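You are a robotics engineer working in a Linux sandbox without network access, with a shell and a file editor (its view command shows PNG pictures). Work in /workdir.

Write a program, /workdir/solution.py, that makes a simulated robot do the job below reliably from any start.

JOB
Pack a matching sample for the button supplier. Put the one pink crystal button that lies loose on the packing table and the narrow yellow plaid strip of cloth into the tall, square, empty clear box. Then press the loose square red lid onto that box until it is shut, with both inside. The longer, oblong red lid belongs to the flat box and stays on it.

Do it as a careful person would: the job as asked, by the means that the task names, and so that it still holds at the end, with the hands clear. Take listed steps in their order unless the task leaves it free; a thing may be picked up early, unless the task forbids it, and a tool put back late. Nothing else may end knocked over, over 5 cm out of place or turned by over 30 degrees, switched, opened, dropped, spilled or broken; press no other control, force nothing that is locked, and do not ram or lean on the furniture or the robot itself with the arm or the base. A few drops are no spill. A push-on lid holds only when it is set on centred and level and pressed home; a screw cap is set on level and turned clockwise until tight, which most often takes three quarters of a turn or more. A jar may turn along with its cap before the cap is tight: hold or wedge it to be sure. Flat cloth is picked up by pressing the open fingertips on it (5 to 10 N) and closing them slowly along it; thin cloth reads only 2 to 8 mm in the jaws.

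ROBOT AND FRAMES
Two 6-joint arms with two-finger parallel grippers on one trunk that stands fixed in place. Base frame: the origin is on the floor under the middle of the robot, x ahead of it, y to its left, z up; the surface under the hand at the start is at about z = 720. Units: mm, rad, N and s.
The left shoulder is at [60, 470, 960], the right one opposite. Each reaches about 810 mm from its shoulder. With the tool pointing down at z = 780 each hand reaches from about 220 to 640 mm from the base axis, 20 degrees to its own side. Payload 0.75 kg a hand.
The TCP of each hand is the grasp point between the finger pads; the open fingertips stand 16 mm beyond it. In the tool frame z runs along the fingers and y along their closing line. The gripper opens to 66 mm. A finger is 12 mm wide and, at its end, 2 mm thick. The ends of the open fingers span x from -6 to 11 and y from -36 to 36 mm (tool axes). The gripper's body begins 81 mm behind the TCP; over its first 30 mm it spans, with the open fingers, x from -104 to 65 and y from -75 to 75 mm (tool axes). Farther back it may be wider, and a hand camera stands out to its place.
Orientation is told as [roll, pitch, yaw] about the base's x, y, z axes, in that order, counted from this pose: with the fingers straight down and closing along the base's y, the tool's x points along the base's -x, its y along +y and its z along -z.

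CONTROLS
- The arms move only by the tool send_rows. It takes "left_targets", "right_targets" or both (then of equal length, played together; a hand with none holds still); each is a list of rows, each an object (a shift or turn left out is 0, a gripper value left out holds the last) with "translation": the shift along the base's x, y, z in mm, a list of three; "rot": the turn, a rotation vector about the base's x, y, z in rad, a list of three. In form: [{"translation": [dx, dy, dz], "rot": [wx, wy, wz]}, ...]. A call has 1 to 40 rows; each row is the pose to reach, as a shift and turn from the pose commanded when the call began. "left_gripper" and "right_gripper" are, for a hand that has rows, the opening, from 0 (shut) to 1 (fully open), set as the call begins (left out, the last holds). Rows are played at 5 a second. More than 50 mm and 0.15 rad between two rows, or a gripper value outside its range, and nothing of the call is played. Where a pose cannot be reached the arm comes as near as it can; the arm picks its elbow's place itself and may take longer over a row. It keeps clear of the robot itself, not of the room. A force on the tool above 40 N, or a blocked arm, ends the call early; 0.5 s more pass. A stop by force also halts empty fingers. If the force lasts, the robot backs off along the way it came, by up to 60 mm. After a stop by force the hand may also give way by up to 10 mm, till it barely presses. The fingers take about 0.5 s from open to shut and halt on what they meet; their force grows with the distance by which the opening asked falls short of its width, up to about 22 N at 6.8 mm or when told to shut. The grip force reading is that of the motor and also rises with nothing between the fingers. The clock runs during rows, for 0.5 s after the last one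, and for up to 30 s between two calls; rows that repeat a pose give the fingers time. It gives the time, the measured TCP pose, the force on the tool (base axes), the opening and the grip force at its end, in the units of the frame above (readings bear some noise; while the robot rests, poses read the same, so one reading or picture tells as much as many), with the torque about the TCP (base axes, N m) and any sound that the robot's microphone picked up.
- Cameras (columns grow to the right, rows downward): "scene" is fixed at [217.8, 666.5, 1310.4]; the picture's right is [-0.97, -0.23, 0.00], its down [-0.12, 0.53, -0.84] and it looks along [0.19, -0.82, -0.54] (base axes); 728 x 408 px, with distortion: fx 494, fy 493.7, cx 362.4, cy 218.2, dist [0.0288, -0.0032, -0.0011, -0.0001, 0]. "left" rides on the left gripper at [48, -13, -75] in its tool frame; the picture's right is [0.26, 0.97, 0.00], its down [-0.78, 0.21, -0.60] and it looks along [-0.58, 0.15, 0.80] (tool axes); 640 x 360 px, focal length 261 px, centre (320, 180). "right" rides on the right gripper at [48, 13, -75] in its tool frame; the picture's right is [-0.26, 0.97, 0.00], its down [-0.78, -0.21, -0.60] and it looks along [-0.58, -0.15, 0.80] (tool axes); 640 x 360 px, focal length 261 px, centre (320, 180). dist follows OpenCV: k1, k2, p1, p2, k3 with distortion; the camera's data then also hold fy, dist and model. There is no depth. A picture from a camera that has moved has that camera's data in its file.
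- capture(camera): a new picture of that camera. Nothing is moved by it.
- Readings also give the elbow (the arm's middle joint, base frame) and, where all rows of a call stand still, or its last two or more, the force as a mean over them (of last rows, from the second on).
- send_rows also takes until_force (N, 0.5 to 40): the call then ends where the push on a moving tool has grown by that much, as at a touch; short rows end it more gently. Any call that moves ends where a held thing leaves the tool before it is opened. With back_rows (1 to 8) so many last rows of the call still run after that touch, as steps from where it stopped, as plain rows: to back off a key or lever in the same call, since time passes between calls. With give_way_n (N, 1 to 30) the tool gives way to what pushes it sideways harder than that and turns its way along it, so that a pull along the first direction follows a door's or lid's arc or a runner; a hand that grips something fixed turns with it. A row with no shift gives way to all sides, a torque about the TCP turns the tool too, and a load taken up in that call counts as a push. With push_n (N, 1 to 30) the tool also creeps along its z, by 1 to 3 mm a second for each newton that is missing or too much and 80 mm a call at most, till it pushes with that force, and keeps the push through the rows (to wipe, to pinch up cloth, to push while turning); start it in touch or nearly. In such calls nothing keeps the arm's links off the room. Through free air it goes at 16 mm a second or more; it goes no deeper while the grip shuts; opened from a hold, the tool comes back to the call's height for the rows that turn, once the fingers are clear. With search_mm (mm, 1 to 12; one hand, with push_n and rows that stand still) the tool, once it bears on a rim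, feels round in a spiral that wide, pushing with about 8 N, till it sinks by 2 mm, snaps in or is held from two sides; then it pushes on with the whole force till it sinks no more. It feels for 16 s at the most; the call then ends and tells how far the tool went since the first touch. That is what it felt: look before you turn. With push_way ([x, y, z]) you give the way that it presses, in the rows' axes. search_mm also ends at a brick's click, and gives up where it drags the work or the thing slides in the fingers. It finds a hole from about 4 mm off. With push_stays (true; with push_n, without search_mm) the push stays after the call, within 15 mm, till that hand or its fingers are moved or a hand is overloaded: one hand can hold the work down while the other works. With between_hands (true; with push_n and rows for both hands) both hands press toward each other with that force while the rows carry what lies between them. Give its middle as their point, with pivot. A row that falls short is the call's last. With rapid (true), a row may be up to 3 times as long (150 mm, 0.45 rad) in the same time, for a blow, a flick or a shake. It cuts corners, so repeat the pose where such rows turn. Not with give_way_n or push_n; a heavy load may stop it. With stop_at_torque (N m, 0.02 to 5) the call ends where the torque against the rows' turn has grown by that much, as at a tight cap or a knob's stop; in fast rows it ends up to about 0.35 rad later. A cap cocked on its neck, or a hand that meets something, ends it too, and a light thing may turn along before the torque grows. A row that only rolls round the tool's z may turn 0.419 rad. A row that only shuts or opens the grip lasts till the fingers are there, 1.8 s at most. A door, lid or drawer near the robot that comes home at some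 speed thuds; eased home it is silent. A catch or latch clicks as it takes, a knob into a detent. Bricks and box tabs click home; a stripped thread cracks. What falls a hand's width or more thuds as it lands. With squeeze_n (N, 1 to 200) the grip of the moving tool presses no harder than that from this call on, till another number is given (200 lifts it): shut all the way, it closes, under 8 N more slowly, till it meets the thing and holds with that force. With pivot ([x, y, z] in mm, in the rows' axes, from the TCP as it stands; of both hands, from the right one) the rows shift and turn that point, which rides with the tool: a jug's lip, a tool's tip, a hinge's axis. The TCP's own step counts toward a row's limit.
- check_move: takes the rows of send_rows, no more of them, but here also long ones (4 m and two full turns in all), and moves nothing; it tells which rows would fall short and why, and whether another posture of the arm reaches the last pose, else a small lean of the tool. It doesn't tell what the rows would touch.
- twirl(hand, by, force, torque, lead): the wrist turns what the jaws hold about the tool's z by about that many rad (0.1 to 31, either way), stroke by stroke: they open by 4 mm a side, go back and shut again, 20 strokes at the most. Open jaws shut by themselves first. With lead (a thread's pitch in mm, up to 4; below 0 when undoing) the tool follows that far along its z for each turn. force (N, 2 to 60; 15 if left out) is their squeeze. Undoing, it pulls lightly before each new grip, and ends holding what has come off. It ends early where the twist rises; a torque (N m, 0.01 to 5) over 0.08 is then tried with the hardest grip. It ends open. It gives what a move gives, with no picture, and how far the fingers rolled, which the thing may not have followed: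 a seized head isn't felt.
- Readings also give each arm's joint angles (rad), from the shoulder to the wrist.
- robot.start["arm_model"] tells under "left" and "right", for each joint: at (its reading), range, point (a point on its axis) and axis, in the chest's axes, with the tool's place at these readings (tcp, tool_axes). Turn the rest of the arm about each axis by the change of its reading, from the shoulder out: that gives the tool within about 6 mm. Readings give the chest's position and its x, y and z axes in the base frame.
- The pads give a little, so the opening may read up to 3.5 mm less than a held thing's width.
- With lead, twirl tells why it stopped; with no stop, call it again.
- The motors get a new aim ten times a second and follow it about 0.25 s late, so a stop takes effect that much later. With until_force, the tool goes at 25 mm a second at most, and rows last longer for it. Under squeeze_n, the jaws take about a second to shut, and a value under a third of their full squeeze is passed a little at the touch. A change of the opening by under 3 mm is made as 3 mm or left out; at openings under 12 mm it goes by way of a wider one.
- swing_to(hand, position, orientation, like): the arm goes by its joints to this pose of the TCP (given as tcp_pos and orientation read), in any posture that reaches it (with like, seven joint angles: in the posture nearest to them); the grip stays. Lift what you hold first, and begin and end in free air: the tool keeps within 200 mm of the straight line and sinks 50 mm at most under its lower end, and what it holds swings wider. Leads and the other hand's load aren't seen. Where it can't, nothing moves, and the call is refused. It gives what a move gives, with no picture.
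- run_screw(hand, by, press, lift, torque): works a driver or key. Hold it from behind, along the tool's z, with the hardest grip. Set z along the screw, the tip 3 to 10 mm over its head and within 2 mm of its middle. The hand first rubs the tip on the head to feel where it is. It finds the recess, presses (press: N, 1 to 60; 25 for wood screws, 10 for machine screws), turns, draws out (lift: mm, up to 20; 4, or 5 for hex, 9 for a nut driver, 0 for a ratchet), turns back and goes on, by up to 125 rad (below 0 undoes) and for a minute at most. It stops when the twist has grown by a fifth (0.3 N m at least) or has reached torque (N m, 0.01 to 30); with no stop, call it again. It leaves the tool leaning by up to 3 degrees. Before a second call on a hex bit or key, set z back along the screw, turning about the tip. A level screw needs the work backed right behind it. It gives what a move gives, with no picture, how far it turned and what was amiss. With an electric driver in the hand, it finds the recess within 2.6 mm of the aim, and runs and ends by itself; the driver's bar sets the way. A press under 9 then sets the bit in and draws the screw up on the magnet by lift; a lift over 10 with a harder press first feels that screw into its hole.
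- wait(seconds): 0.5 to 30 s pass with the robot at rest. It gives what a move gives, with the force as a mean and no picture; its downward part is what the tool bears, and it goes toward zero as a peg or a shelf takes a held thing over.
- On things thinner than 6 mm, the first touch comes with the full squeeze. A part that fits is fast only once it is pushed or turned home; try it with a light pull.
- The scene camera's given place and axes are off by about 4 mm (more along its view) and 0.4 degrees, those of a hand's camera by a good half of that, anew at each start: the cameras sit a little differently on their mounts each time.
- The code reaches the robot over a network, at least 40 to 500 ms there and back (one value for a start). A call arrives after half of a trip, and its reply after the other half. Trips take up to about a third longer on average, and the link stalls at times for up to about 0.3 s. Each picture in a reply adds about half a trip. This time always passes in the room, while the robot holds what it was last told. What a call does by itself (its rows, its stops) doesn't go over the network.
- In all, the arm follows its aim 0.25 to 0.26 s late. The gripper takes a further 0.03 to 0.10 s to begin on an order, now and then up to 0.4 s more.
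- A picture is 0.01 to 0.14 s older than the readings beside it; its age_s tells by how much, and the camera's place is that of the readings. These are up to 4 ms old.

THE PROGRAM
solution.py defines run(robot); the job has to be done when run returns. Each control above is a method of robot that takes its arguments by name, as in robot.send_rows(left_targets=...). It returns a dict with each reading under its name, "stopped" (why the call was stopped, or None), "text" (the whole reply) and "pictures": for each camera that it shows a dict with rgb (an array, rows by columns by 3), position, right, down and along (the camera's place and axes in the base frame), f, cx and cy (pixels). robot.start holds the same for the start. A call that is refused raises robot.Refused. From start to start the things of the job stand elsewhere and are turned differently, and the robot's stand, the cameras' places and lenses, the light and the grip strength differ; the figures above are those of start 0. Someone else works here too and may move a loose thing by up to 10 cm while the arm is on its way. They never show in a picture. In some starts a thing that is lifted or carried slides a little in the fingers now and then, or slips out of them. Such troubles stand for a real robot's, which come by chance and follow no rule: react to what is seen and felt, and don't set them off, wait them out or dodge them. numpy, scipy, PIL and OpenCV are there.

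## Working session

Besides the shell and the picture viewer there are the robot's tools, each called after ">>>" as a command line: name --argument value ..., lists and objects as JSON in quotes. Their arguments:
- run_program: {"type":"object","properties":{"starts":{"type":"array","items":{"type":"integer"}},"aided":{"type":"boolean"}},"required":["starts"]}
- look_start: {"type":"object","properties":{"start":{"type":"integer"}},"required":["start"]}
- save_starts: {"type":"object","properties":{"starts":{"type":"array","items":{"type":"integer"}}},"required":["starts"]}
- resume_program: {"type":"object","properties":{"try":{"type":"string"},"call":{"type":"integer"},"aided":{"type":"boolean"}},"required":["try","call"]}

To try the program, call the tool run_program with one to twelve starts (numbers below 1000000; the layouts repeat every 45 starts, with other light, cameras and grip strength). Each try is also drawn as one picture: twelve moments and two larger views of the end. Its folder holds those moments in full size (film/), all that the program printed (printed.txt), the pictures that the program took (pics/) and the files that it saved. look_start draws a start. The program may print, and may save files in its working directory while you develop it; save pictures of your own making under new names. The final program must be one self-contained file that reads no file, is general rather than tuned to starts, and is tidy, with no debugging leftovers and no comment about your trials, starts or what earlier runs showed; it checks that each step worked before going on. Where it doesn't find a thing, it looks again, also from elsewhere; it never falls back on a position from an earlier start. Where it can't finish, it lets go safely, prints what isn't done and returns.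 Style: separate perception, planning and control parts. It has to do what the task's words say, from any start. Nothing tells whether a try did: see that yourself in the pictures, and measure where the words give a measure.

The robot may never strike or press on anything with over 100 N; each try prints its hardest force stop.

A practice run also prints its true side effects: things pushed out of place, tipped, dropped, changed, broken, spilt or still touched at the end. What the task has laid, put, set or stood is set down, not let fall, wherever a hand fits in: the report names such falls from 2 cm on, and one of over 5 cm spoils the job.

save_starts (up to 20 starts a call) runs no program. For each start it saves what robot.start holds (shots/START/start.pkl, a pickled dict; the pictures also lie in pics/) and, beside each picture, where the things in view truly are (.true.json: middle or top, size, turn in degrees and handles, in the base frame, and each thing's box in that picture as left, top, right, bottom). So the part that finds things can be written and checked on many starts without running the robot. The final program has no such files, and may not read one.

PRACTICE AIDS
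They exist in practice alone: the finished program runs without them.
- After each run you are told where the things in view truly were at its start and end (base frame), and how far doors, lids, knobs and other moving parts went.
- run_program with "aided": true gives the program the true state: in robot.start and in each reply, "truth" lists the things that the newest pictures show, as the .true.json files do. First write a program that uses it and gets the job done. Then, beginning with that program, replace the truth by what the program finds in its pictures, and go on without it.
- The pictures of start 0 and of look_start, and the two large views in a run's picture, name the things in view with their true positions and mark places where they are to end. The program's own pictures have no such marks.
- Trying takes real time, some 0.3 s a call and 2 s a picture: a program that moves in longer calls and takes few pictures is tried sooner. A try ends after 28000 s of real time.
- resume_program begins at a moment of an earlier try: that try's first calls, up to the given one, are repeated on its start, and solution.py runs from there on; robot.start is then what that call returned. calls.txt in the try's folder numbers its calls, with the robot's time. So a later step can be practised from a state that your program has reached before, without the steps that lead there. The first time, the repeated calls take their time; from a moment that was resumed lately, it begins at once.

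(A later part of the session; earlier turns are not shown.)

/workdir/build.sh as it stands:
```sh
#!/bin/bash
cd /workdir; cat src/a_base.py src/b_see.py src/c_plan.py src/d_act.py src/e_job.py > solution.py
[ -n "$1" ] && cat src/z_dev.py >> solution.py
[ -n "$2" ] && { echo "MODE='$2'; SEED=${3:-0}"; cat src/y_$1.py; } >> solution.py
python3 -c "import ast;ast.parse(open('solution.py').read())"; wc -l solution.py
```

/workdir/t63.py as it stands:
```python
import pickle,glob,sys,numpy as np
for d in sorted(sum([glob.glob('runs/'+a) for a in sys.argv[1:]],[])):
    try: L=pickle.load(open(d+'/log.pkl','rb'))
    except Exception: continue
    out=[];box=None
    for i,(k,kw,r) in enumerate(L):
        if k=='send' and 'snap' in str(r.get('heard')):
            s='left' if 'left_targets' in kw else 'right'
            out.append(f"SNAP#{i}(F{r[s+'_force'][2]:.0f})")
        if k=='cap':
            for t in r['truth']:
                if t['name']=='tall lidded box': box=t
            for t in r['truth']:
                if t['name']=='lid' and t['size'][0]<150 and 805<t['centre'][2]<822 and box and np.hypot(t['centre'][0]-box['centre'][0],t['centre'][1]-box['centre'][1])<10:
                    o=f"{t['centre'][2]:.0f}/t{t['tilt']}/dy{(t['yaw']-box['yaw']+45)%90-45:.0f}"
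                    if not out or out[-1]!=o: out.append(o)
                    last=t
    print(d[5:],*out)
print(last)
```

>>> run_program --starts '[91,54,48,63]' --aided true

```text
start 91: the program ran to its end; ended at 252 s after 143 calls; force stops 0; side effects: lidded tub was pushed out of place; picture: runs/045_start91/film.png
truly, at the start (base frame, mm): crystal button middle [213.0, 145.0, 723.0], turned -116.0 degrees; tall lidded box middle [440.0, 90.0, 766.0], turned 141.0 degrees; plaid strip middle [426.0, 297.0, 721.0], its own corners [[383.0, 323.0, 721.0], [416.0, 254.0, 724.0], [451.0, 268.0, 721.0], [445.0, 304.0, 721.0]], 100% lying open; lid middle [397.0, -80.0, 791.0], turned -90.0 degrees; lid middle [440.0, -70.0, 779.0], turned 0.0 degrees; lilac crystal button middle [564.0, 261.0, 723.0], turned 26.0 degrees; lilac crystal button middle [553.0, 287.0, 723.0], turned -6.0 degrees; lilac crystal button middle [566.0, 280.0, 723.0], turned 4.0 degrees; flat button box middle [440.0, -70.0, 750.0], turned 0.0 degrees; lilac crystal button middle [578.0, 268.0, 723.0], turned 86.0 degrees; lilac crystal button middle [567.0, 296.0, 723.0], turned -76.0 degrees; small zip bag middle [584.0, 287.0, 724.0], its own corners [[532.0, 296.0, 725.0], [556.0, 242.0, 725.0], [637.0, 277.0, 722.0], [612.0, 332.0, 721.0]], 100% lying open; lilac crystal button middle [586.0, 287.0, 723.0], turned -86.0 degrees; lilac crystal button middle [596.0, 275.0, 723.0], turned -28.0 degrees; lilac crystal button middle [581.0, 301.0, 723.0], turned -36.0 degrees; lilac crystal button middle [484.0, 474.0, 729.0], turned 42.0 degrees
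truly, at the end (base frame, mm): crystal button middle [213.0, 145.0, 723.0], turned -116.0 degrees; tall lidded box middle [301.0, 51.0, 766.0], turned 139.0 degrees; plaid strip middle [426.0, 297.0, 721.0], its own corners [[383.0, 323.0, 721.0], [416.0, 254.0, 724.0], [451.0, 268.0, 721.0], [445.0, 304.0, 721.0]], 100% lying open; lilac crystal button middle [475.0, 484.0, 728.0], turned 84.0 degrees; lilac crystal button middle [484.0, 474.0, 729.0], turned 42.0 degrees; lilac crystal button middle [489.0, 487.0, 729.0], turned -66.0 degrees; lilac crystal button middle [498.0, 476.0, 732.0], turned -13.0 degrees; lilac crystal button middle [488.0, 500.0, 730.0], turned 84.0 degrees; narrow zip bag of seven lilac buttons middle [504.0, 488.0, 735.0], its own corners [[457.0, 511.0, 730.0], [460.0, 459.0, 729.0], [553.0, 464.0, 738.0], [549.0, 517.0, 739.0]], 100% lying open; lilac crystal button middle [501.0, 495.0, 732.0], turned -43.0 degrees; lilac crystal button middle [507.0, 482.0, 727.0], turned -59.0 degrees; narrow zip bag of lilac buttons and one blue middle [508.0, 488.0, 727.0], its own corners [[556.0, 464.0, 729.0], [553.0, 517.0, 729.0], [460.0, 512.0, 726.0], [463.0, 459.0, 725.0]], 100% lying open; lilac crystal button middle [501.0, 530.0, 733.0], turned -53.0 degrees; crystal button middle [491.0, 534.0, 727.0], turned 5.0 degrees; crystal button middle [509.0, 502.0, 727.0], turned 48.0 degrees; lilac crystal button middle [521.0, 479.0, 727.0], turned 77.0 degrees
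Trying again: the box is no longer where it was.

start 54: the program ran to its end; ended at 228 s after 137 calls; force stops 0; side effects: none; picture: runs/045_start54/film.png
truly, at the start (base frame, mm): crystal button middle [346.0, 253.0, 723.0], turned -25.0 degrees; tall lidded box middle [329.0, 31.0, 766.0], turned 53.0 degrees; plaid strip middle [426.0, 247.0, 721.0], its own corners [[383.0, 273.0, 721.0], [416.0, 204.0, 724.0], [451.0, 218.0, 721.0], [445.0, 254.0, 721.0]], 100% lying open; lid middle [397.0, -130.0, 791.0], turned -90.0 degrees; lid middle [440.0, -120.0, 779.0], turned 0.0 degrees; flat button box middle [440.0, -120.0, 750.0], turned 0.0 degrees; square tub middle [590.0, -280.0, 754.0], turned -90.0 degrees; lilac crystal button middle [564.0, 211.0, 723.0], turned 26.0 degrees; lilac crystal button middle [553.0, 237.0, 723.0], turned -6.0 degrees; lilac crystal button middle [566.0, 230.0, 723.0], turned 4.0 degrees; lilac crystal button middle [578.0, 218.0, 723.0], turned 86.0 degrees; lilac crystal button middle [567.0, 246.0, 723.0], turned -76.0 degrees; small zip bag middle [584.0, 237.0, 724.0], its own corners [[532.0, 246.0, 725.0], [556.0, 192.0, 725.0], [637.0, 227.0, 722.0], [612.0, 282.0, 721.0]], 100% lying open; lilac crystal button middle [586.0, 237.0, 723.0], turned -86.0 degrees; lilac crystal button middle [581.0, 251.0, 723.0], turned -36.0 degrees; lilac crystal button middle [595.0, 225.0, 723.0], turned -28.0 degrees
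truly, at the end (base frame, mm): crystal button middle [346.0, 253.0, 723.0], turned -25.0 degrees; tall lidded box middle [331.0, 28.0, 766.0], turned 53.0 degrees; plaid strip middle [426.0, 247.0, 721.0], its own corners [[383.0, 273.0, 721.0], [416.0, 204.0, 724.0], [451.0, 218.0, 721.0], [445.0, 254.0, 721.0]], 100% lying open; lilac crystal button middle [475.0, 434.0, 728.0], turned 84.0 degrees; lilac crystal button middle [484.0, 424.0, 729.0], turned 42.0 degrees; lilac crystal button middle [489.0, 437.0, 729.0], turned -66.0 degrees; lilac crystal button middle [498.0, 426.0, 732.0], turned -13.0 degrees; narrow zip bag of seven lilac buttons middle [504.0, 438.0, 735.0], its own corners [[457.0, 461.0, 730.0], [460.0, 409.0, 729.0], [553.0, 414.0, 738.0], [549.0, 467.0, 739.0]], 100% lying open; lilac crystal button middle [507.0, 432.0, 727.0], turned -59.0 degrees; narrow zip bag of eight lilac buttons middle [500.0, 492.0, 734.0], its own corners [[547.0, 468.0, 728.0], [544.0, 521.0, 729.0], [452.0, 516.0, 738.0], [455.0, 463.0, 737.0]], 100% lying open; narrow zip bag of lilac buttons and one blue middle [508.0, 438.0, 727.0], its own corners [[556.0, 414.0, 729.0], [553.0, 467.0, 729.0], [460.0, 462.0, 726.0], [463.0, 409.0, 725.0]], 100% lying open; oblong tub middle [502.0, 492.0, 745.0], turned -87.0 degrees; lilac crystal button middle [521.0, 429.0, 727.0], turned 77.0 degrees; narrow zip bag of blue buttons middle [503.0, 492.0, 727.0], its own corners [[455.0, 516.0, 729.0], [458.0, 463.0, 729.0], [551.0, 469.0, 726.0], [548.0, 521.0, 726.0]], 100% lying open; lilac crystal button middle [518.0, 480.0, 730.0], turned -6.0 degrees; lilac crystal button middle [516.0, 493.0, 730.0], turned 74.0 degrees

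start 48: the program ran to its end; ended at 189 s after 115 calls; force stops 0; side effects: none; picture: runs/045_start48/film.png
truly, at the start (base frame, mm): crystal button middle [449.0, 107.0, 723.0], turned 98.0 degrees; tall lidded box middle [366.0, -21.0, 766.0], turned 67.0 degrees; plaid strip middle [426.0, 197.0, 721.0], its own corners [[383.0, 223.0, 721.0], [416.0, 154.0, 724.0], [451.0, 168.0, 721.0], [445.0, 204.0, 721.0]], 100% lying open; lid middle [397.0, -180.0, 791.0], turned -90.0 degrees; lid middle [440.0, -170.0, 779.0], turned 0.0 degrees; flat button box middle [440.0, -170.0, 750.0], turned 0.0 degrees; lilac crystal button middle [553.0, 187.0, 723.0], turned -6.0 degrees; lilac crystal button middle [564.0, 161.0, 723.0], turned 26.0 degrees; lilac crystal button middle [566.0, 180.0, 723.0], turned 4.0 degrees; lilac crystal button middle [578.0, 168.0, 723.0], turned 86.0 degrees; lilac crystal button middle [567.0, 196.0, 723.0], turned -76.0 degrees; small zip bag middle [584.0, 187.0, 724.0], its own corners [[532.0, 196.0, 725.0], [556.0, 142.0, 725.0], [637.0, 177.0, 722.0], [612.0, 232.0, 721.0]], 100% lying open; lilac crystal button middle [586.0, 187.0, 723.0], turned -86.0 degrees; lilac crystal button middle [581.0, 201.0, 723.0], turned -36.0 degrees; lilac crystal button middle [595.0, 175.0, 723.0], turned -28.0 degrees; lilac crystal button middle [484.0, 374.0, 729.0], turned 42.0 degrees
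truly, at the end (base frame, mm): crystal button middle [449.0, 107.0, 723.0], turned 98.0 degrees; tall lidded box middle [390.0, -3.0, 766.0], turned 68.0 degrees; plaid strip middle [426.0, 197.0, 721.0], its own corners [[383.0, 223.0, 721.0], [416.0, 154.0, 724.0], [451.0, 168.0, 721.0], [445.0, 204.0, 721.0]], 100% lying open; lilac crystal button middle [474.0, 399.0, 728.0], turned 55.0 degrees; lilac crystal button middle [475.0, 384.0, 728.0], turned 84.0 degrees; crystal button middle [473.0, 434.0, 727.0], turned -24.0 degrees; crystal button middle [474.0, 449.0, 727.0], turned -37.0 degrees; lilac crystal button middle [484.0, 374.0, 729.0], turned 42.0 degrees; lilac crystal button middle [488.0, 400.0, 730.0], turned 84.0 degrees; lilac crystal button middle [489.0, 387.0, 729.0], turned -66.0 degrees; lilac crystal button middle [472.0, 484.0, 728.0], turned -72.0 degrees; lilac crystal button middle [498.0, 376.0, 732.0], turned -13.0 degrees; narrow zip bag of seven lilac buttons middle [504.0, 388.0, 735.0], its own corners [[457.0, 411.0, 730.0], [460.0, 359.0, 729.0], [553.0, 364.0, 738.0], [549.0, 417.0, 739.0]], 100% lying open; lilac crystal button middle [501.0, 395.0, 732.0], turned -43.0 degrees; crystal button middle [491.0, 434.0, 727.0], turned 5.0 degrees; lilac crystal button middle [501.0, 430.0, 733.0], turned -53.0 degrees

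start 63: the program ran to its end; ended at 254 s after 132 calls; force stops 0; side effects: lidded tub was pushed out of place; picture: runs/045_start63/film.png
truly, at the start (base frame, mm): crystal button middle [294.0, 8.0, 723.0], turned -136.0 degrees; tall lidded box middle [429.0, -23.0, 766.0], turned 42.0 degrees; plaid strip middle [426.0, 197.0, 721.0], its own corners [[383.0, 223.0, 721.0], [416.0, 154.0, 724.0], [451.0, 168.0, 721.0], [445.0, 204.0, 721.0]], 100% lying open; lid middle [397.0, -180.0, 791.0], turned -90.0 degrees; lid middle [440.0, -170.0, 779.0], turned 0.0 degrees; flat button box middle [440.0, -170.0, 750.0], turned 0.0 degrees; square tub middle [590.0, -330.0, 754.0], turned -90.0 degrees
truly, at the end (base frame, mm): tall lidded box middle [356.0, 18.0, 766.0], turned 42.0 degrees; plaid strip middle [426.0, 197.0, 721.0], its own corners [[383.0, 223.0, 721.0], [416.0, 154.0, 724.0], [451.0, 168.0, 721.0], [445.0, 204.0, 721.0]], 100% lying open; lilac crystal button middle [474.0, 399.0, 728.0], turned 55.0 degrees; lilac crystal button middle [475.0, 384.0, 728.0], turned 84.0 degrees; crystal button middle [473.0, 434.0, 727.0], turned -24.0 degrees; lid middle [441.0, -170.0, 779.0], turned 0.0 degrees; crystal button middle [474.0, 449.0, 727.0], turned -37.0 degrees; lilac crystal button middle [484.0, 374.0, 729.0], turned 42.0 degrees; lilac crystal button middle [488.0, 400.0, 730.0], turned 84.0 degrees; lilac crystal button middle [489.0, 387.0, 729.0], turned -66.0 degrees; lilac crystal button middle [472.0, 484.0, 728.0], turned -72.0 degrees; lilac crystal button middle [498.0, 376.0, 732.0], turned -13.0 degrees; crystal button middle [491.0, 434.0, 727.0], turned 5.0 degrees; narrow zip bag of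 seven lilac buttons middle [504.0, 388.0, 735.0], its own corners [[457.0, 411.0, 730.0], [460.0, 359.0, 729.0], [553.0, 364.0, 738.0], [549.0, 417.0, 739.0]], 100% lying open; lilac crystal button middle [501.0, 430.0, 733.0], turned -53.0 degrees; lilac crystal button middle [499.0, 444.0, 733.0], turned -33.0 degrees
```

```bash
cd /workdir && for d in runs/045_*; do echo $d; grep "^PULL\|!!\|Error" $d/events.txt | cut -c1-160; done; python3 t63.py '045*' | head -n 4| cut -c1-200
```

```text
runs/045_start48
PULL laid op 10.8 10.8 heard  lid [386.0, -7.0, 835.0] 1 box [386.0, -7.0, 766.0] 0
PULL pressed 
PULL pressed op 10.8 10.8 heard  lid [390.0, -3.0, 840.0] 1 box [390.0, -3.0, 766.0] 0
runs/045_start54
   !! snap None
PULL laid op 10.9 10.9 heard snap lid [323.0, 38.0, 833.0] 1 box [323.0, 38.0, 786.0] 1
PULL pressed 
PULL pressed op 10.9 10.9 heard  lid [325.0, 33.0, 835.0] 0 box [325.0, 33.0, 789.0] 0
runs/045_start63
   !! snap None
PULL laid op 10.6 10.6 heard snap lid [343.0, 22.0, 836.0] 0 box [343.0, 22.0, 789.0] 0
PULL pressed 
PULL pressed op 10.6 10.6 heard  lid [354.0, 22.0, 834.0] 1 box [354.0, 23.0, 788.0] 1
runs/045_start91
PULL laid op 10.8 10.8 heard  lid [298.0, 55.0, 836.0] 0 box [299.0, 55.0, 766.0] 0
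   !! snap None
PULL pressed snap
PULL pressed op 10.8 10.8 heard snap lid [299.0, 55.0, 834.0] 0 box [299.0, 55.0, 789.0] 0
045_start48 813/t0/dy0 816/t5/dy0
045_start54 SNAP#92(F-9) 813/t0/dy0
045_start63 SNAP#87(F-10) 813/t0/dy0
045_start91 813/t0/dy0 SNAP#124(F11) 811/t0/dy0
```

```bash
cd /workdir && ./build.sh dev
```

```text
2084 solution.py
```

>>> run_program --starts '[55,56,58,59,60,61,62,64,65,66,67,68]' --aided true

```text
start 55: the program ran to its end; ended at 368 s after 207 calls; force stops 0; side effects: none; picture: runs/046_start55/film.png
truly, at the start (base frame, mm): crystal button middle [339.0, 354.0, 723.0], turned -159.0 degrees; tall lidded box middle [372.0, 72.0, 766.0], turned 99.0 degrees; plaid strip middle [426.0, 297.0, 721.0], its own corners [[383.0, 323.0, 721.0], [416.0, 254.0, 724.0], [451.0, 268.0, 721.0], [445.0, 304.0, 721.0]], 100% lying open; lid middle [397.0, -80.0, 791.0], turned -90.0 degrees; lid middle [440.0, -70.0, 779.0], turned 0.0 degrees; flat button box middle [440.0, -70.0, 750.0], turned 0.0 degrees; lilac crystal button middle [552.0, 287.0, 723.0], turned -6.0 degrees; lilac crystal button middle [564.0, 262.0, 723.0], turned 26.0 degrees; lilac crystal button middle [566.0, 280.0, 723.0], turned 5.0 degrees; lilac crystal button middle [567.0, 297.0, 723.0], turned -76.0 degrees; square tub middle [590.0, -230.0, 754.0], turned -90.0 degrees; lilac crystal button middle [578.0, 268.0, 723.0], turned 86.0 degrees; small zip bag middle [584.0, 287.0, 724.0], its own corners [[532.0, 296.0, 725.0], [556.0, 242.0, 725.0], [637.0, 278.0, 722.0], [612.0, 332.0, 721.0]], 100% lying open; lilac crystal button middle [581.0, 301.0, 723.0], turned -36.0 degrees; lilac crystal button middle [586.0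, 287.0, 723.0], turned -86.0 degrees; lilac crystal button middle [595.0, 275.0, 723.0], turned -28.0 degrees
truly, at the end (base frame, mm): lilac crystal button middle [475.0, 484.0, 728.0], turned 84.0 degrees; lilac crystal button middle [484.0, 474.0, 729.0], turned 42.0 degrees; lilac crystal button middle [474.0, 499.0, 728.0], turned 55.0 degrees; lilac crystal button middle [498.0, 476.0, 732.0], turned -13.0 degrees; lilac crystal button middle [489.0, 487.0, 729.0], turned -66.0 degrees; lilac crystal button middle [488.0, 500.0, 730.0], turned 84.0 degrees; narrow zip bag of seven lilac buttons middle [504.0, 488.0, 735.0], its own corners [[457.0, 511.0, 730.0], [460.0, 459.0, 729.0], [553.0, 464.0, 738.0], [549.0, 517.0, 739.0]], 100% lying open; lilac crystal button middle [501.0, 495.0, 732.0], turned -43.0 degrees; crystal button middle [473.0, 534.0, 727.0], turned -24.0 degrees; lilac crystal button middle [507.0, 482.0, 727.0], turned -59.0 degrees; narrow zip bag of lilac buttons and one blue middle [508.0, 488.0, 727.0], its own corners [[556.0, 464.0, 729.0], [553.0, 517.0, 729.0], [460.0, 512.0, 726.0], [463.0, 459.0, 725.0]], 100% lying open; crystal button middle [474.0, 549.0, 727.0], turned -37.0 degrees; crystal button middle [509.0, 502.0, 727.0], turned 48.0 degrees; crystal button middle [491.0, 534.0, 727.0], turned 5.0 degrees; lilac crystal button middle [521.0, 479.0, 727.0], turned 77.0 degrees; narrow zip bag of eight lilac buttons middle [500.0, 542.0, 734.0], its own corners [[547.0, 518.0, 728.0], [544.0, 571.0, 729.0], [452.0, 566.0, 738.0], [455.0, 513.0, 737.0]], 100% lying open
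Trying again: the left hand was stopped: stopped in row 6 (left hand): the held thing left the tool; the commanded pose is now the measured one.
Trying again: the left hand was stopped: stopped in row 7 (left hand): the held thing left the tool; the commanded pose is now the measured one.
Done: the box is packed and shut.

start 56: the program ran to its end; ended at 361 s after 213 calls; force stops 0; side effects: none; picture: runs/046_start56/film.png
truly, at the start (base frame, mm): crystal button middle [302.0, 30.0, 723.0], turned 128.0 degrees; tall lidded box middle [596.0, -19.0, 766.0], turned 78.0 degrees; plaid strip middle [476.0, 197.0, 721.0], its own corners [[433.0, 223.0, 721.0], [466.0, 154.0, 724.0], [501.0, 168.0, 721.0], [495.0, 204.0, 721.0]], 100% lying open; lid middle [447.0, -180.0, 791.0], turned -90.0 degrees; lid middle [490.0, -170.0, 779.0], turned 0.0 degrees; flat button box middle [490.0, -170.0, 750.0], turned 0.0 degrees
truly, at the end (base frame, mm): oblong tub middle [552.0, 442.0, 745.0], turned -87.0 degrees; lid middle [493.0, -169.0, 779.0], turned 0.0 degrees; flat button box middle [493.0, -169.0, 750.0], turned 0.0 degrees; narrow zip bag middle [631.0, 325.0, 722.0], its own corners [[591.0, 355.0, 721.0], [587.0, 300.0, 722.0], [667.0, 295.0, 723.0], [671.0, 350.0, 721.0]], 100% lying open
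Done: the box is packed and shut.

start 58: the program ran to its end; ended at 313 s after 194 calls; force stops 0; side effects: none; picture: runs/046_start58/film.png
truly, at the start (base frame, mm): crystal button middle [287.0, 88.0, 723.0], turned -109.0 degrees; tall lidded box middle [440.0, 90.0, 766.0], turned 15.0 degrees; plaid strip middle [426.0, 247.0, 721.0], its own corners [[383.0, 273.0, 721.0], [416.0, 204.0, 724.0], [451.0, 218.0, 721.0], [445.0, 254.0, 721.0]], 100% lying open; lid middle [397.0, -130.0, 791.0], turned -90.0 degrees; lid middle [440.0, -120.0, 779.0], turned 0.0 degrees; flat button box middle [440.0, -120.0, 750.0], turned 0.0 degrees; square tub middle [590.0, -280.0, 754.0], turned -90.0 degrees
truly, at the end (base frame, mm): lilac crystal button middle [475.0, 434.0, 728.0], turned 84.0 degrees; lilac crystal button middle [474.0, 449.0, 728.0], turned 55.0 degrees; lilac crystal button middle [484.0, 424.0, 729.0], turned 42.0 degrees; lilac crystal button middle [489.0, 437.0, 729.0], turned -66.0 degrees; crystal button middle [473.0, 484.0, 727.0], turned -24.0 degrees; lilac crystal button middle [488.0, 450.0, 730.0], turned 84.0 degrees; lilac crystal button middle [498.0, 426.0, 732.0], turned -13.0 degrees; narrow zip bag of seven lilac buttons middle [504.0, 438.0, 735.0], its own corners [[457.0, 461.0, 730.0], [460.0, 409.0, 729.0], [553.0, 414.0, 738.0], [549.0, 467.0, 739.0]], 100% lying open; crystal button middle [474.0, 499.0, 727.0], turned -37.0 degrees; lilac crystal button middle [501.0, 445.0, 732.0], turned -43.0 degrees; crystal button middle [491.0, 484.0, 727.0], turned 5.0 degrees; lilac crystal button middle [501.0, 480.0, 733.0], turned -53.0 degrees; lilac crystal button middle [507.0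, 432.0, 727.0], turned -59.0 degrees; narrow zip bag of eight lilac buttons middle [500.0, 492.0, 734.0], its own corners [[547.0, 468.0, 728.0], [544.0, 521.0, 729.0], [452.0, 516.0, 738.0], [455.0, 463.0, 737.0]], 100% lying open; lilac crystal button middle [499.0, 494.0, 733.0], turned -33.0 degrees; oblong tub middle [502.0, 492.0, 745.0], turned -87.0 degrees
Done: the box is packed and shut.

start 59: the program ran to its end; ended at 319 s after 185 calls; force stops 0; side effects: none; picture: runs/046_start59/film.png
truly, at the start (base frame, mm): crystal button middle [273.0, 156.0, 723.0], turned 151.0 degrees; tall lidded box middle [541.0, 115.0, 766.0], turned -126.0 degrees; plaid strip middle [426.0, 297.0, 721.0], its own corners [[383.0, 323.0, 721.0], [416.0, 254.0, 724.0], [451.0, 268.0, 721.0], [445.0, 304.0, 721.0]], 100% lying open; lid middle [397.0, -80.0, 791.0], turned -90.0 degrees; lid middle [440.0, -70.0, 779.0], turned 0.0 degrees; flat button box middle [440.0, -70.0, 750.0], turned 0.0 degrees; square tub middle [590.0, -230.0, 754.0], turned -90.0 degrees; lilac crystal button middle [564.0, 262.0, 723.0], turned 26.0 degrees; lilac crystal button middle [552.0, 287.0, 723.0], turned -6.0 degrees; lilac crystal button middle [566.0, 280.0, 723.0], turned 5.0 degrees; lilac crystal button middle [578.0, 268.0, 723.0], turned 86.0 degrees; lilac crystal button middle [567.0, 297.0, 723.0], turned -76.0 degrees
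truly, at the end (base frame, mm): tall lidded box middle [548.0, 108.0, 766.0], turned -127.0 degrees; lilac crystal button middle [475.0, 484.0, 728.0], turned 84.0 degrees; lilac crystal button middle [484.0, 474.0, 729.0], turned 42.0 degrees; lilac crystal button middle [474.0, 499.0, 728.0], turned 55.0 degrees; lilac crystal button middle [489.0, 487.0, 729.0], turned -66.0 degrees; lilac crystal button middle [498.0, 476.0, 732.0], turned -13.0 degrees; lilac crystal button middle [488.0, 500.0, 730.0], turned 84.0 degrees; narrow zip bag of seven lilac buttons middle [504.0, 488.0, 735.0], its own corners [[457.0, 511.0, 730.0], [460.0, 459.0, 729.0], [553.0, 464.0, 738.0], [549.0, 517.0, 739.0]], 100% lying open; lilac crystal button middle [501.0, 495.0, 732.0], turned -43.0 degrees; crystal button middle [473.0, 534.0, 727.0], turned -24.0 degrees; lilac crystal button middle [507.0, 482.0, 727.0], turned -59.0 degrees; crystal button middle [474.0, 549.0, 727.0], turned -37.0 degrees; narrow zip bag of lilac buttons and one blue middle [508.0, 488.0, 727.0], its own corners [[556.0, 464.0, 729.0], [553.0, 517.0, 729.0], [460.0, 512.0, 726.0], [463.0, 459.0, 725.0]], 100% lying open; lilac crystal button middle [501.0, 530.0, 733.0], turned -53.0 degrees; crystal button middle [491.0, 534.0, 727.0], turned 5.0 degrees; crystal button middle [509.0, 502.0, 727.0], turned 48.0 degrees
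Done: the box is packed and shut.

start 60: the program ran to its end; ended at 290 s after 192 calls; force stops 0; side effects: none; picture: runs/046_start60/film.png
truly, at the start (base frame, mm): crystal button middle [327.0, 201.0, 723.0], turned 14.0 degrees; tall lidded box middle [381.0, 36.0, 766.0], turned -78.0 degrees; plaid strip middle [426.0, 197.0, 721.0], its own corners [[383.0, 223.0, 721.0], [416.0, 154.0, 724.0], [451.0, 168.0, 721.0], [445.0, 204.0, 721.0]], 100% lying open; lid middle [397.0, -180.0, 791.0], turned -90.0 degrees; lid middle [440.0, -170.0, 779.0], turned 0.0 degrees; flat button box middle [440.0, -170.0, 750.0], turned 0.0 degrees; square tub middle [590.0, -330.0, 754.0], turned -90.0 degrees; lilac crystal button middle [552.0, 187.0, 723.0], turned -6.0 degrees; lilac crystal button middle [564.0, 162.0, 723.0], turned 26.0 degrees
truly, at the end (base frame, mm): narrow zip bag of seven lilac buttons middle [504.0, 388.0, 735.0], its own corners [[457.0, 411.0, 730.0], [460.0, 359.0, 729.0], [553.0, 364.0, 738.0], [549.0, 417.0, 739.0]], 100% lying open; oblong tub middle [502.0, 443.0, 745.0], turned -87.0 degrees; narrow zip bag of lilac buttons and one blue middle [508.0, 388.0, 727.0], its own corners [[556.0, 364.0, 729.0], [553.0, 417.0, 729.0], [460.0, 412.0, 726.0], [463.0, 359.0, 725.0]], 100% lying open; lid middle [441.0, -171.0, 779.0], turned 1.0 degrees; lilac crystal button middle [537.0, 376.0, 727.0], turned -25.0 degrees; flat button box middle [441.0, -171.0, 750.0], turned 1.0 degrees; square tub middle [590.0, -330.0, 754.0], turned -90.0 degrees; narrow zip bag middle [581.0, 325.0, 722.0], its own corners [[541.0, 355.0, 721.0], [537.0, 301.0, 722.0], [617.0, 295.0, 723.0], [621.0, 350.0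, 721.0]], 100% lying open; lid middle [381.0, 39.0, 813.0], turned 102.0 degrees; lilac crystal button middle [552.0, 187.0, 723.0], turned -6.0 degrees; medium zip bag middle [625.0, 339.0, 721.0], its own corners [[587.0, 296.0, 720.0], [653.0, 289.0, 722.0], [662.0, 380.0, 720.0], [597.0, 387.0, 720.0]], 100% lying open
Done: the box is packed and shut.

start 61: the program ran to its end; ended at 412 s after 216 calls; force stops 0; side effects: none; picture: runs/046_start61/film.png
truly, at the start (base frame, mm): crystal button middle [351.0, 173.0, 723.0], turned -169.0 degrees; tall lidded box middle [346.0, 56.0, 766.0], turned -146.0 degrees; plaid strip middle [426.0, 247.0, 721.0], its own corners [[383.0, 273.0, 721.0], [416.0, 204.0, 724.0], [451.0, 218.0, 721.0], [445.0, 254.0, 721.0]], 100% lying open; lid middle [397.0, -130.0, 791.0], turned -90.0 degrees; lid middle [440.0, -120.0, 779.0], turned 0.0 degrees; flat button box middle [440.0, -120.0, 750.0], turned 0.0 degrees; lilac crystal button middle [553.0, 237.0, 723.0], turned -6.0 degrees
truly, at the end (base frame, mm): tall lidded box middle [351.0, 49.0, 766.0], turned -146.0 degrees; narrow zip bag of eight lilac buttons middle [500.0, 492.0, 734.0], its own corners [[547.0, 468.0, 728.0], [544.0, 521.0, 729.0], [452.0, 516.0, 738.0], [455.0, 463.0, 737.0]], 100% lying open; oblong tub middle [502.0, 492.0, 745.0], turned -87.0 degrees; narrow zip bag of blue buttons middle [503.0, 492.0, 727.0], its own corners [[455.0, 516.0, 729.0], [458.0, 463.0, 729.0], [551.0, 469.0, 726.0], [548.0, 521.0, 726.0]], 100% lying open; lid middle [443.0, -121.0, 779.0], turned 0.0 degrees; narrow zip bag middle [581.0, 375.0, 722.0], its own corners [[541.0, 405.0, 721.0], [537.0, 350.0, 722.0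], [617.0, 345.0, 723.0], [621.0, 400.0, 721.0]], 100% lying open; lid middle [351.0, 49.0, 813.0], turned 34.0 degrees; lilac crystal button middle [553.0, 237.0, 723.0], turned -6.0 degrees; lilac crystal button middle [567.0, 246.0, 723.0], turned -76.0 degrees; flat button box middle [443.0, -121.0, 750.0], turned 0.0 degrees; lilac crystal button middle [566.0, 230.0, 723.0], turned 4.0 degrees; square tub middle [590.0, -280.0, 754.0], turned -90.0 degrees; lilac crystal button middle [581.0, 251.0, 723.0], turned -36.0 degrees; lilac crystal button middle [564.0, 211.0, 723.0], turned 26.0 degrees; medium zip bag middle [625.0, 389.0, 721.0], its own corners [[587.0, 345.0, 720.0], [653.0, 339.0, 722.0], [662.0, 430.0, 720.0], [597.0, 437.0, 720.0]], 100% lying open; small zip bag middle [584.0, 237.0, 724.0], its own corners [[532.0, 246.0, 725.0], [556.0, 192.0, 725.0], [637.0, 227.0, 722.0], [612.0, 282.0, 721.0]], 100% lying open
Trying again: the right hand was stopped: stopped in row 5 (right hand): the held thing left the tool; the commanded pose is now the measured one.
Done: the box is packed and shut.

start 62: the program ran to its end; ended at 333 s after 187 calls; force stops 0; side effects: none; picture: runs/046_start62/film.png
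truly, at the start (base frame, mm): crystal button middle [454.0, 170.0, 723.0], turned 90.0 degrees; tall lidded box middle [561.0, 40.0, 766.0], turned -178.0 degrees; plaid strip middle [426.0, 247.0, 721.0], its own corners [[383.0, 273.0, 721.0], [416.0, 204.0, 724.0], [451.0, 218.0, 721.0], [445.0, 254.0, 721.0]], 100% lying open; lid middle [397.0, -130.0, 791.0], turned -90.0 degrees; lid middle [440.0, -120.0, 779.0], turned 0.0 degrees; flat button box middle [440.0, -120.0, 750.0], turned 0.0 degrees; lilac crystal button middle [564.0, 211.0, 723.0], turned 26.0 degrees; lilac crystal button middle [553.0, 237.0, 723.0], turned -6.0 degrees; lilac crystal button middle [566.0, 230.0, 723.0], turned 4.0 degrees; lilac crystal button middle [578.0, 218.0, 723.0], turned 86.0 degrees; lilac crystal button middle [567.0, 246.0, 723.0], turned -76.0 degrees; small zip bag middle [584.0, 237.0, 724.0], its own corners [[532.0, 246.0, 725.0], [556.0, 192.0, 725.0], [637.0, 227.0, 722.0], [612.0, 282.0, 721.0]], 100% lying open; lilac crystal button middle [586.0, 237.0, 723.0], turned -86.0 degrees; lilac crystal button middle [581.0, 251.0, 723.0], turned -36.0 degrees; lilac crystal button middle [595.0, 225.0, 723.0], turned -28.0 degrees; lilac crystal button middle [475.0, 434.0, 728.0], turned 84.0 degrees
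truly, at the end (base frame, mm): tall lidded box middle [559.0, 40.0, 766.0], turned -178.0 degrees; lid middle [440.0, -120.0, 779.0], turned 0.0 degrees; flat button box middle [440.0, -120.0, 750.0], turned 0.0 degrees; square tub middle [590.0, -280.0, 754.0], turned -90.0 degrees; lilac crystal button middle [553.0, 237.0, 723.0], turned -6.0 degrees; lilac crystal button middle [567.0, 246.0, 723.0], turned -76.0 degrees; lilac crystal button middle [566.0, 230.0, 723.0], turned 4.0 degrees; lilac crystal button middle [581.0, 251.0, 723.0], turned -36.0 degrees; lilac crystal button middle [564.0, 211.0, 723.0], turned 26.0 degrees; small zip bag middle [584.0, 237.0, 724.0], its own corners [[532.0, 246.0, 725.0], [556.0, 192.0, 725.0], [637.0, 227.0, 722.0], [612.0, 282.0, 721.0]], 100% lying open
Done: the box is packed and shut.

start 64: the program ran to its end; ended at 330 s after 194 calls; force stops 0; side effects: none; picture: runs/046_start64/film.png
truly, at the start (base frame, mm): crystal button middle [388.0, 203.0, 723.0], turned -54.0 degrees; tall lidded box middle [415.0, 79.0, 766.0], turned 100.0 degrees; plaid strip middle [426.0, 247.0, 721.0], its own corners [[383.0, 273.0, 721.0], [416.0, 204.0, 724.0], [451.0, 218.0, 721.0], [445.0, 254.0, 721.0]], 100% lying open; lid middle [397.0, -130.0, 791.0], turned -90.0 degrees; lid middle [440.0, -120.0, 779.0], turned 0.0 degrees; flat button box middle [440.0, -120.0, 750.0], turned 0.0 degrees; lilac crystal button middle [553.0, 237.0, 723.0], turned -6.0 degrees; lilac crystal button middle [564.0, 211.0, 723.0], turned 26.0 degrees; lilac crystal button middle [566.0, 230.0, 723.0], turned 4.0 degrees; lilac crystal button middle [567.0, 246.0, 723.0], turned -76.0 degrees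; lilac crystal button middle [578.0, 218.0, 723.0], turned 86.0 degrees; small zip bag middle [584.0, 237.0, 724.0], its own corners [[532.0, 246.0, 725.0], [556.0, 192.0, 725.0], [637.0, 227.0, 722.0], [612.0, 282.0, 721.0]], 100% lying open; lilac crystal button middle [581.0, 251.0, 723.0], turned -36.0 degrees; lilac crystal button middle [586.0, 237.0, 723.0], turned -86.0 degrees; square tub middle [590.0, -280.0, 754.0], turned -90.0 degrees; lilac crystal button middle [595.0, 225.0, 723.0], turned -28.0 degrees
truly, at the end (base frame, mm): tall lidded box middle [413.0, 79.0, 766.0], turned 99.0 degrees; lilac crystal button middle [475.0, 434.0, 728.0], turned 84.0 degrees; lilac crystal button middle [474.0, 449.0, 728.0], turned 55.0 degrees; lilac crystal button middle [484.0, 424.0, 729.0], turned 42.0 degrees; lilac crystal button middle [489.0, 437.0, 729.0], turned -66.0 degrees; lilac crystal button middle [488.0, 450.0, 730.0], turned 84.0 degrees; lilac crystal button middle [498.0, 426.0, 732.0], turned -13.0 degrees; crystal button middle [473.0, 484.0, 727.0], turned -24.0 degrees; narrow zip bag of seven lilac buttons middle [504.0, 438.0, 735.0], its own corners [[457.0, 461.0, 730.0], [460.0, 409.0, 729.0], [553.0, 414.0, 738.0], [549.0, 467.0, 739.0]], 100% lying open; lilac crystal button middle [501.0, 445.0, 732.0], turned -43.0 degrees; crystal button middle [474.0, 499.0, 727.0], turned -37.0 degrees; lilac crystal button middle [501.0, 480.0, 733.0], turned -53.0 degrees; crystal button middle [491.0, 484.0, 727.0], turned 5.0 degrees; lilac crystal button middle [507.0, 432.0, 727.0], turned -59.0 degrees; narrow zip bag of eight lilac buttons middle [500.0, 492.0, 734.0], its own corners [[547.0, 468.0, 728.0], [544.0, 521.0, 729.0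], [452.0, 516.0, 738.0], [455.0, 463.0, 737.0]], 100% lying open; narrow zip bag of lilac buttons and one blue middle [508.0, 438.0, 727.0], its own corners [[556.0, 414.0, 729.0], [553.0, 467.0, 729.0], [460.0, 462.0, 726.0], [463.0, 409.0, 725.0]], 100% lying open
Done: the box is packed and shut.

start 65: the program ran to its end; ended at 336 s after 207 calls; force stops 0; side effects: none; picture: runs/046_start65/film.png
truly, at the start (base frame, mm): crystal button middle [316.0, 104.0, 723.0], turned -15.0 degrees; tall lidded box middle [527.0, 109.0, 766.0], turned -117.0 degrees; plaid strip middle [426.0, 297.0, 721.0], its own corners [[383.0, 323.0, 721.0], [416.0, 254.0, 724.0], [451.0, 268.0, 721.0], [445.0, 304.0, 721.0]], 100% lying open; lid middle [397.0, -80.0, 791.0], turned -90.0 degrees; lid middle [440.0, -70.0, 779.0], turned 0.0 degrees; flat button box middle [440.0, -70.0, 750.0], turned 0.0 degrees; square tub middle [590.0, -230.0, 754.0], turned -90.0 degrees; lilac crystal button middle [552.0, 287.0, 723.0], turned -6.0 degrees; lilac crystal button middle [564.0, 262.0, 723.0], turned 26.0 degrees; lilac crystal button middle [566.0, 280.0, 723.0], turned 5.0 degrees; lilac crystal button middle [567.0, 297.0, 723.0], turned -76.0 degrees; lilac crystal button middle [578.0, 268.0, 723.0], turned 86.0 degrees; small zip bag middle [584.0, 287.0, 724.0], its own corners [[532.0, 296.0, 725.0], [556.0, 242.0, 725.0], [637.0, 278.0, 722.0], [612.0, 332.0, 721.0]], 100% lying open; lilac crystal button middle [581.0, 301.0, 723.0], turned -36.0 degrees; lilac crystal button middle [586.0, 287.0, 723.0], turned -86.0 degrees; lilac crystal button middle [595.0, 275.0, 723.0], turned -28.0 degrees
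truly, at the end (base frame, mm): tall lidded box middle [526.0, 110.0, 766.0], turned -118.0 degrees; lilac crystal button middle [475.0, 484.0, 728.0], turned 84.0 degrees; lilac crystal button middle [484.0, 474.0, 729.0], turned 42.0 degrees; lilac crystal button middle [474.0, 499.0, 728.0], turned 55.0 degrees; lilac crystal button middle [489.0, 487.0, 729.0], turned -66.0 degrees; lilac crystal button middle [498.0, 476.0, 732.0], turned -13.0 degrees; lilac crystal button middle [488.0, 500.0, 730.0], turned 84.0 degrees; narrow zip bag of seven lilac buttons middle [504.0, 488.0, 735.0], its own corners [[457.0, 511.0, 730.0], [460.0, 459.0, 729.0], [553.0, 464.0, 738.0], [549.0, 517.0, 739.0]], 100% lying open; lilac crystal button middle [501.0, 495.0, 732.0], turned -43.0 degrees; crystal button middle [473.0, 534.0, 727.0], turned -24.0 degrees; lilac crystal button middle [507.0, 482.0, 727.0], turned -59.0 degrees; narrow zip bag of lilac buttons and one blue middle [508.0, 488.0, 727.0], its own corners [[556.0, 464.0, 729.0], [553.0, 517.0, 729.0], [460.0, 512.0, 726.0], [463.0, 459.0, 725.0]], 100% lying open; crystal button middle [474.0, 549.0, 727.0], turned -37.0 degrees; lilac crystal button middle [501.0, 530.0, 733.0], turned -53.0 degrees; crystal button middle [491.0, 534.0, 727.0], turned 5.0 degrees; crystal button middle [509.0, 502.0, 727.0], turned 48.0 degrees
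Done: the box is packed and shut.

start 66: the program ran to its end; ended at 323 s after 189 calls; force stops 0; side effects: none; picture: runs/046_start66/film.png
truly, at the start (base frame, mm): crystal button middle [389.0, 302.0, 723.0], turned 129.0 degrees; tall lidded box middle [452.0, 77.0, 766.0], turned 106.0 degrees; plaid strip middle [426.0, 247.0, 721.0], its own corners [[383.0, 273.0, 721.0], [416.0, 204.0, 724.0], [451.0, 218.0, 721.0], [445.0, 254.0, 721.0]], 100% lying open; lid middle [397.0, -130.0, 791.0], turned -90.0 degrees; lid middle [440.0, -120.0, 779.0], turned 0.0 degrees; flat button box middle [440.0, -120.0, 750.0], turned 0.0 degrees; square tub middle [590.0, -280.0, 754.0], turned -90.0 degrees; lilac crystal button middle [552.0, 237.0, 723.0], turned -6.0 degrees; lilac crystal button middle [564.0, 212.0, 723.0], turned 26.0 degrees; lilac crystal button middle [566.0, 230.0, 723.0], turned 5.0 degrees; lilac crystal button middle [567.0, 247.0, 723.0], turned -76.0 degrees; lilac crystal button middle [578.0, 218.0, 723.0], turned 86.0 degrees; small zip bag middle [584.0, 237.0, 724.0], its own corners [[532.0, 246.0, 725.0], [556.0, 192.0, 725.0], [637.0, 228.0, 722.0], [612.0, 282.0, 721.0]], 100% lying open; lilac crystal button middle [581.0, 251.0, 723.0], turned -36.0 degrees; lilac crystal button middle [586.0, 237.0, 723.0], turned -86.0 degrees; lilac crystal button middle [595.0, 225.0, 723.0], turned -28.0 degrees
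truly, at the end (base frame, mm): lilac crystal button middle [475.0, 434.0, 728.0], turned 84.0 degrees; lilac crystal button middle [474.0, 449.0, 728.0], turned 55.0 degrees; lilac crystal button middle [484.0, 424.0, 729.0], turned 42.0 degrees; lilac crystal button middle [489.0, 437.0, 729.0], turned -66.0 degrees; lilac crystal button middle [488.0, 450.0, 730.0], turned 84.0 degrees; lilac crystal button middle [498.0, 426.0, 732.0], turned -13.0 degrees; crystal button middle [473.0, 484.0, 727.0], turned -24.0 degrees; narrow zip bag of seven lilac buttons middle [504.0, 438.0, 735.0], its own corners [[457.0, 461.0, 730.0], [460.0, 409.0, 729.0], [553.0, 414.0, 738.0], [549.0, 467.0, 739.0]], 100% lying open; lilac crystal button middle [501.0, 445.0, 732.0], turned -43.0 degrees; crystal button middle [474.0, 499.0, 727.0], turned -37.0 degrees; lilac crystal button middle [501.0, 480.0, 733.0], turned -53.0 degrees; crystal button middle [491.0, 484.0, 727.0], turned 5.0 degrees; lilac crystal button middle [507.0, 432.0, 727.0], turned -59.0 degrees; narrow zip bag of lilac buttons and one blue middle [508.0, 438.0, 727.0], its own corners [[556.0, 414.0, 729.0], [553.0, 467.0, 729.0], [460.0, 462.0, 726.0], [463.0, 409.0, 725.0]], 100% lying open; narrow zip bag of eight lilac buttons middle [500.0, 492.0, 734.0], its own corners [[547.0, 468.0, 728.0], [544.0, 521.0, 729.0], [452.0, 516.0, 738.0], [455.0, 463.0, 737.0]], 100% lying open; lilac crystal button middle [499.0, 494.0, 733.0], turned -33.0 degrees
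Done: the box is packed and shut.

start 67: the program ran to its end; ended at 402 s after 229 calls; force stops 0; side effects: none; picture: runs/046_start67/film.png
truly, at the start (base frame, mm): crystal button middle [403.0, 158.0, 723.0], turned -143.0 degrees; tall lidded box middle [509.0, 98.0, 766.0], turned -168.0 degrees; plaid strip middle [426.0, 297.0, 721.0], its own corners [[383.0, 323.0, 721.0], [416.0, 254.0, 724.0], [451.0, 268.0, 721.0], [445.0, 304.0, 721.0]], 100% lying open; lid middle [397.0, -80.0, 791.0], turned -90.0 degrees; lid middle [440.0, -70.0, 779.0], turned 0.0 degrees; square tub middle [590.0, -230.0, 754.0], turned -90.0 degrees
truly, at the end (base frame, mm): tall lidded box middle [507.0, 101.0, 766.0], turned -169.0 degrees; lilac crystal button middle [475.0, 484.0, 728.0], turned 84.0 degrees; lilac crystal button middle [484.0, 474.0, 729.0], turned 42.0 degrees; lilac crystal button middle [474.0, 499.0, 728.0], turned 55.0 degrees; lilac crystal button middle [489.0, 487.0, 729.0], turned -66.0 degrees; lilac crystal button middle [498.0, 476.0, 732.0], turned -13.0 degrees; lilac crystal button middle [488.0, 500.0, 730.0], turned 84.0 degrees; narrow zip bag of seven lilac buttons middle [504.0, 488.0, 735.0], its own corners [[457.0, 511.0, 730.0], [460.0, 459.0, 729.0], [553.0, 464.0, 738.0], [549.0, 517.0, 739.0]], 100% lying open; lilac crystal button middle [501.0, 495.0, 732.0], turned -43.0 degrees; crystal button middle [473.0, 534.0, 727.0], turned -24.0 degrees; lilac crystal button middle [507.0, 482.0, 727.0], turned -59.0 degrees; narrow zip bag of lilac buttons and one blue middle [508.0, 488.0, 727.0], its own corners [[556.0, 464.0, 729.0], [553.0, 517.0, 729.0], [460.0, 512.0, 726.0], [463.0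, 459.0, 725.0]], 100% lying open; crystal button middle [474.0, 549.0, 727.0], turned -37.0 degrees; lilac crystal button middle [501.0, 530.0, 733.0], turned -53.0 degrees; crystal button middle [491.0, 534.0, 727.0], turned 5.0 degrees; crystal button middle [509.0, 502.0, 727.0], turned 48.0 degrees
Trying again: the right hand was stopped: stopped in row 26 (right hand): the held thing left the tool; the commanded pose is now the measured one.
Done: the box is packed and shut.

start 68: the program ran to its end; ended at 287 s after 187 calls; force stops 0; side effects: none; picture: runs/046_start68/film.png
truly, at the start (base frame, mm): crystal button middle [398.0, 230.0, 723.0], turned -18.0 degrees; tall lidded box middle [434.0, 4.0, 766.0], turned -131.0 degrees; plaid strip middle [476.0, 197.0, 721.0], its own corners [[433.0, 223.0, 721.0], [466.0, 154.0, 724.0], [501.0, 168.0, 721.0], [495.0, 204.0, 721.0]], 100% lying open; lid middle [447.0, -180.0, 791.0], turned -90.0 degrees; lid middle [490.0, -170.0, 779.0], turned 0.0 degrees; lilac crystal button middle [602.0, 187.0, 723.0], turned -6.0 degrees; lilac crystal button middle [614.0, 162.0, 723.0], turned 26.0 degrees; lilac crystal button middle [616.0, 180.0, 723.0], turned 5.0 degrees; lilac crystal button middle [617.0, 197.0, 723.0], turned -76.0 degrees; lilac crystal button middle [628.0, 168.0, 723.0], turned 86.0 degrees; small zip bag middle [634.0, 187.0, 724.0], its own corners [[582.0, 196.0, 725.0], [606.0, 142.0, 725.0], [687.0, 178.0, 722.0], [662.0, 232.0, 721.0]], 100% lying open; flat button box middle [490.0, -170.0, 750.0], turned 0.0 degrees; lilac crystal button middle [636.0, 187.0, 723.0], turned -86.0 degrees; lilac crystal button middle [645.0, 175.0, 723.0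], turned -28.0 degrees
truly, at the end (base frame, mm): tall lidded box middle [438.0, 1.0, 766.0], turned -131.0 degrees; plaid strip middle [432.0, -10.0, 728.0], its own corners [[392.0, -16.0, 725.0], [419.0, -38.0, 726.0], [455.0, -24.0, 725.0], [451.0, 7.0, 729.0]], 100% lying open; lid middle [491.0, -170.0, 779.0], turned 0.0 degrees; flat button box middle [491.0, -170.0, 750.0], turned 0.0 degrees; square tub middle [640.0, -330.0, 754.0], turned -90.0 degrees
Done: the box is packed and shut.
```

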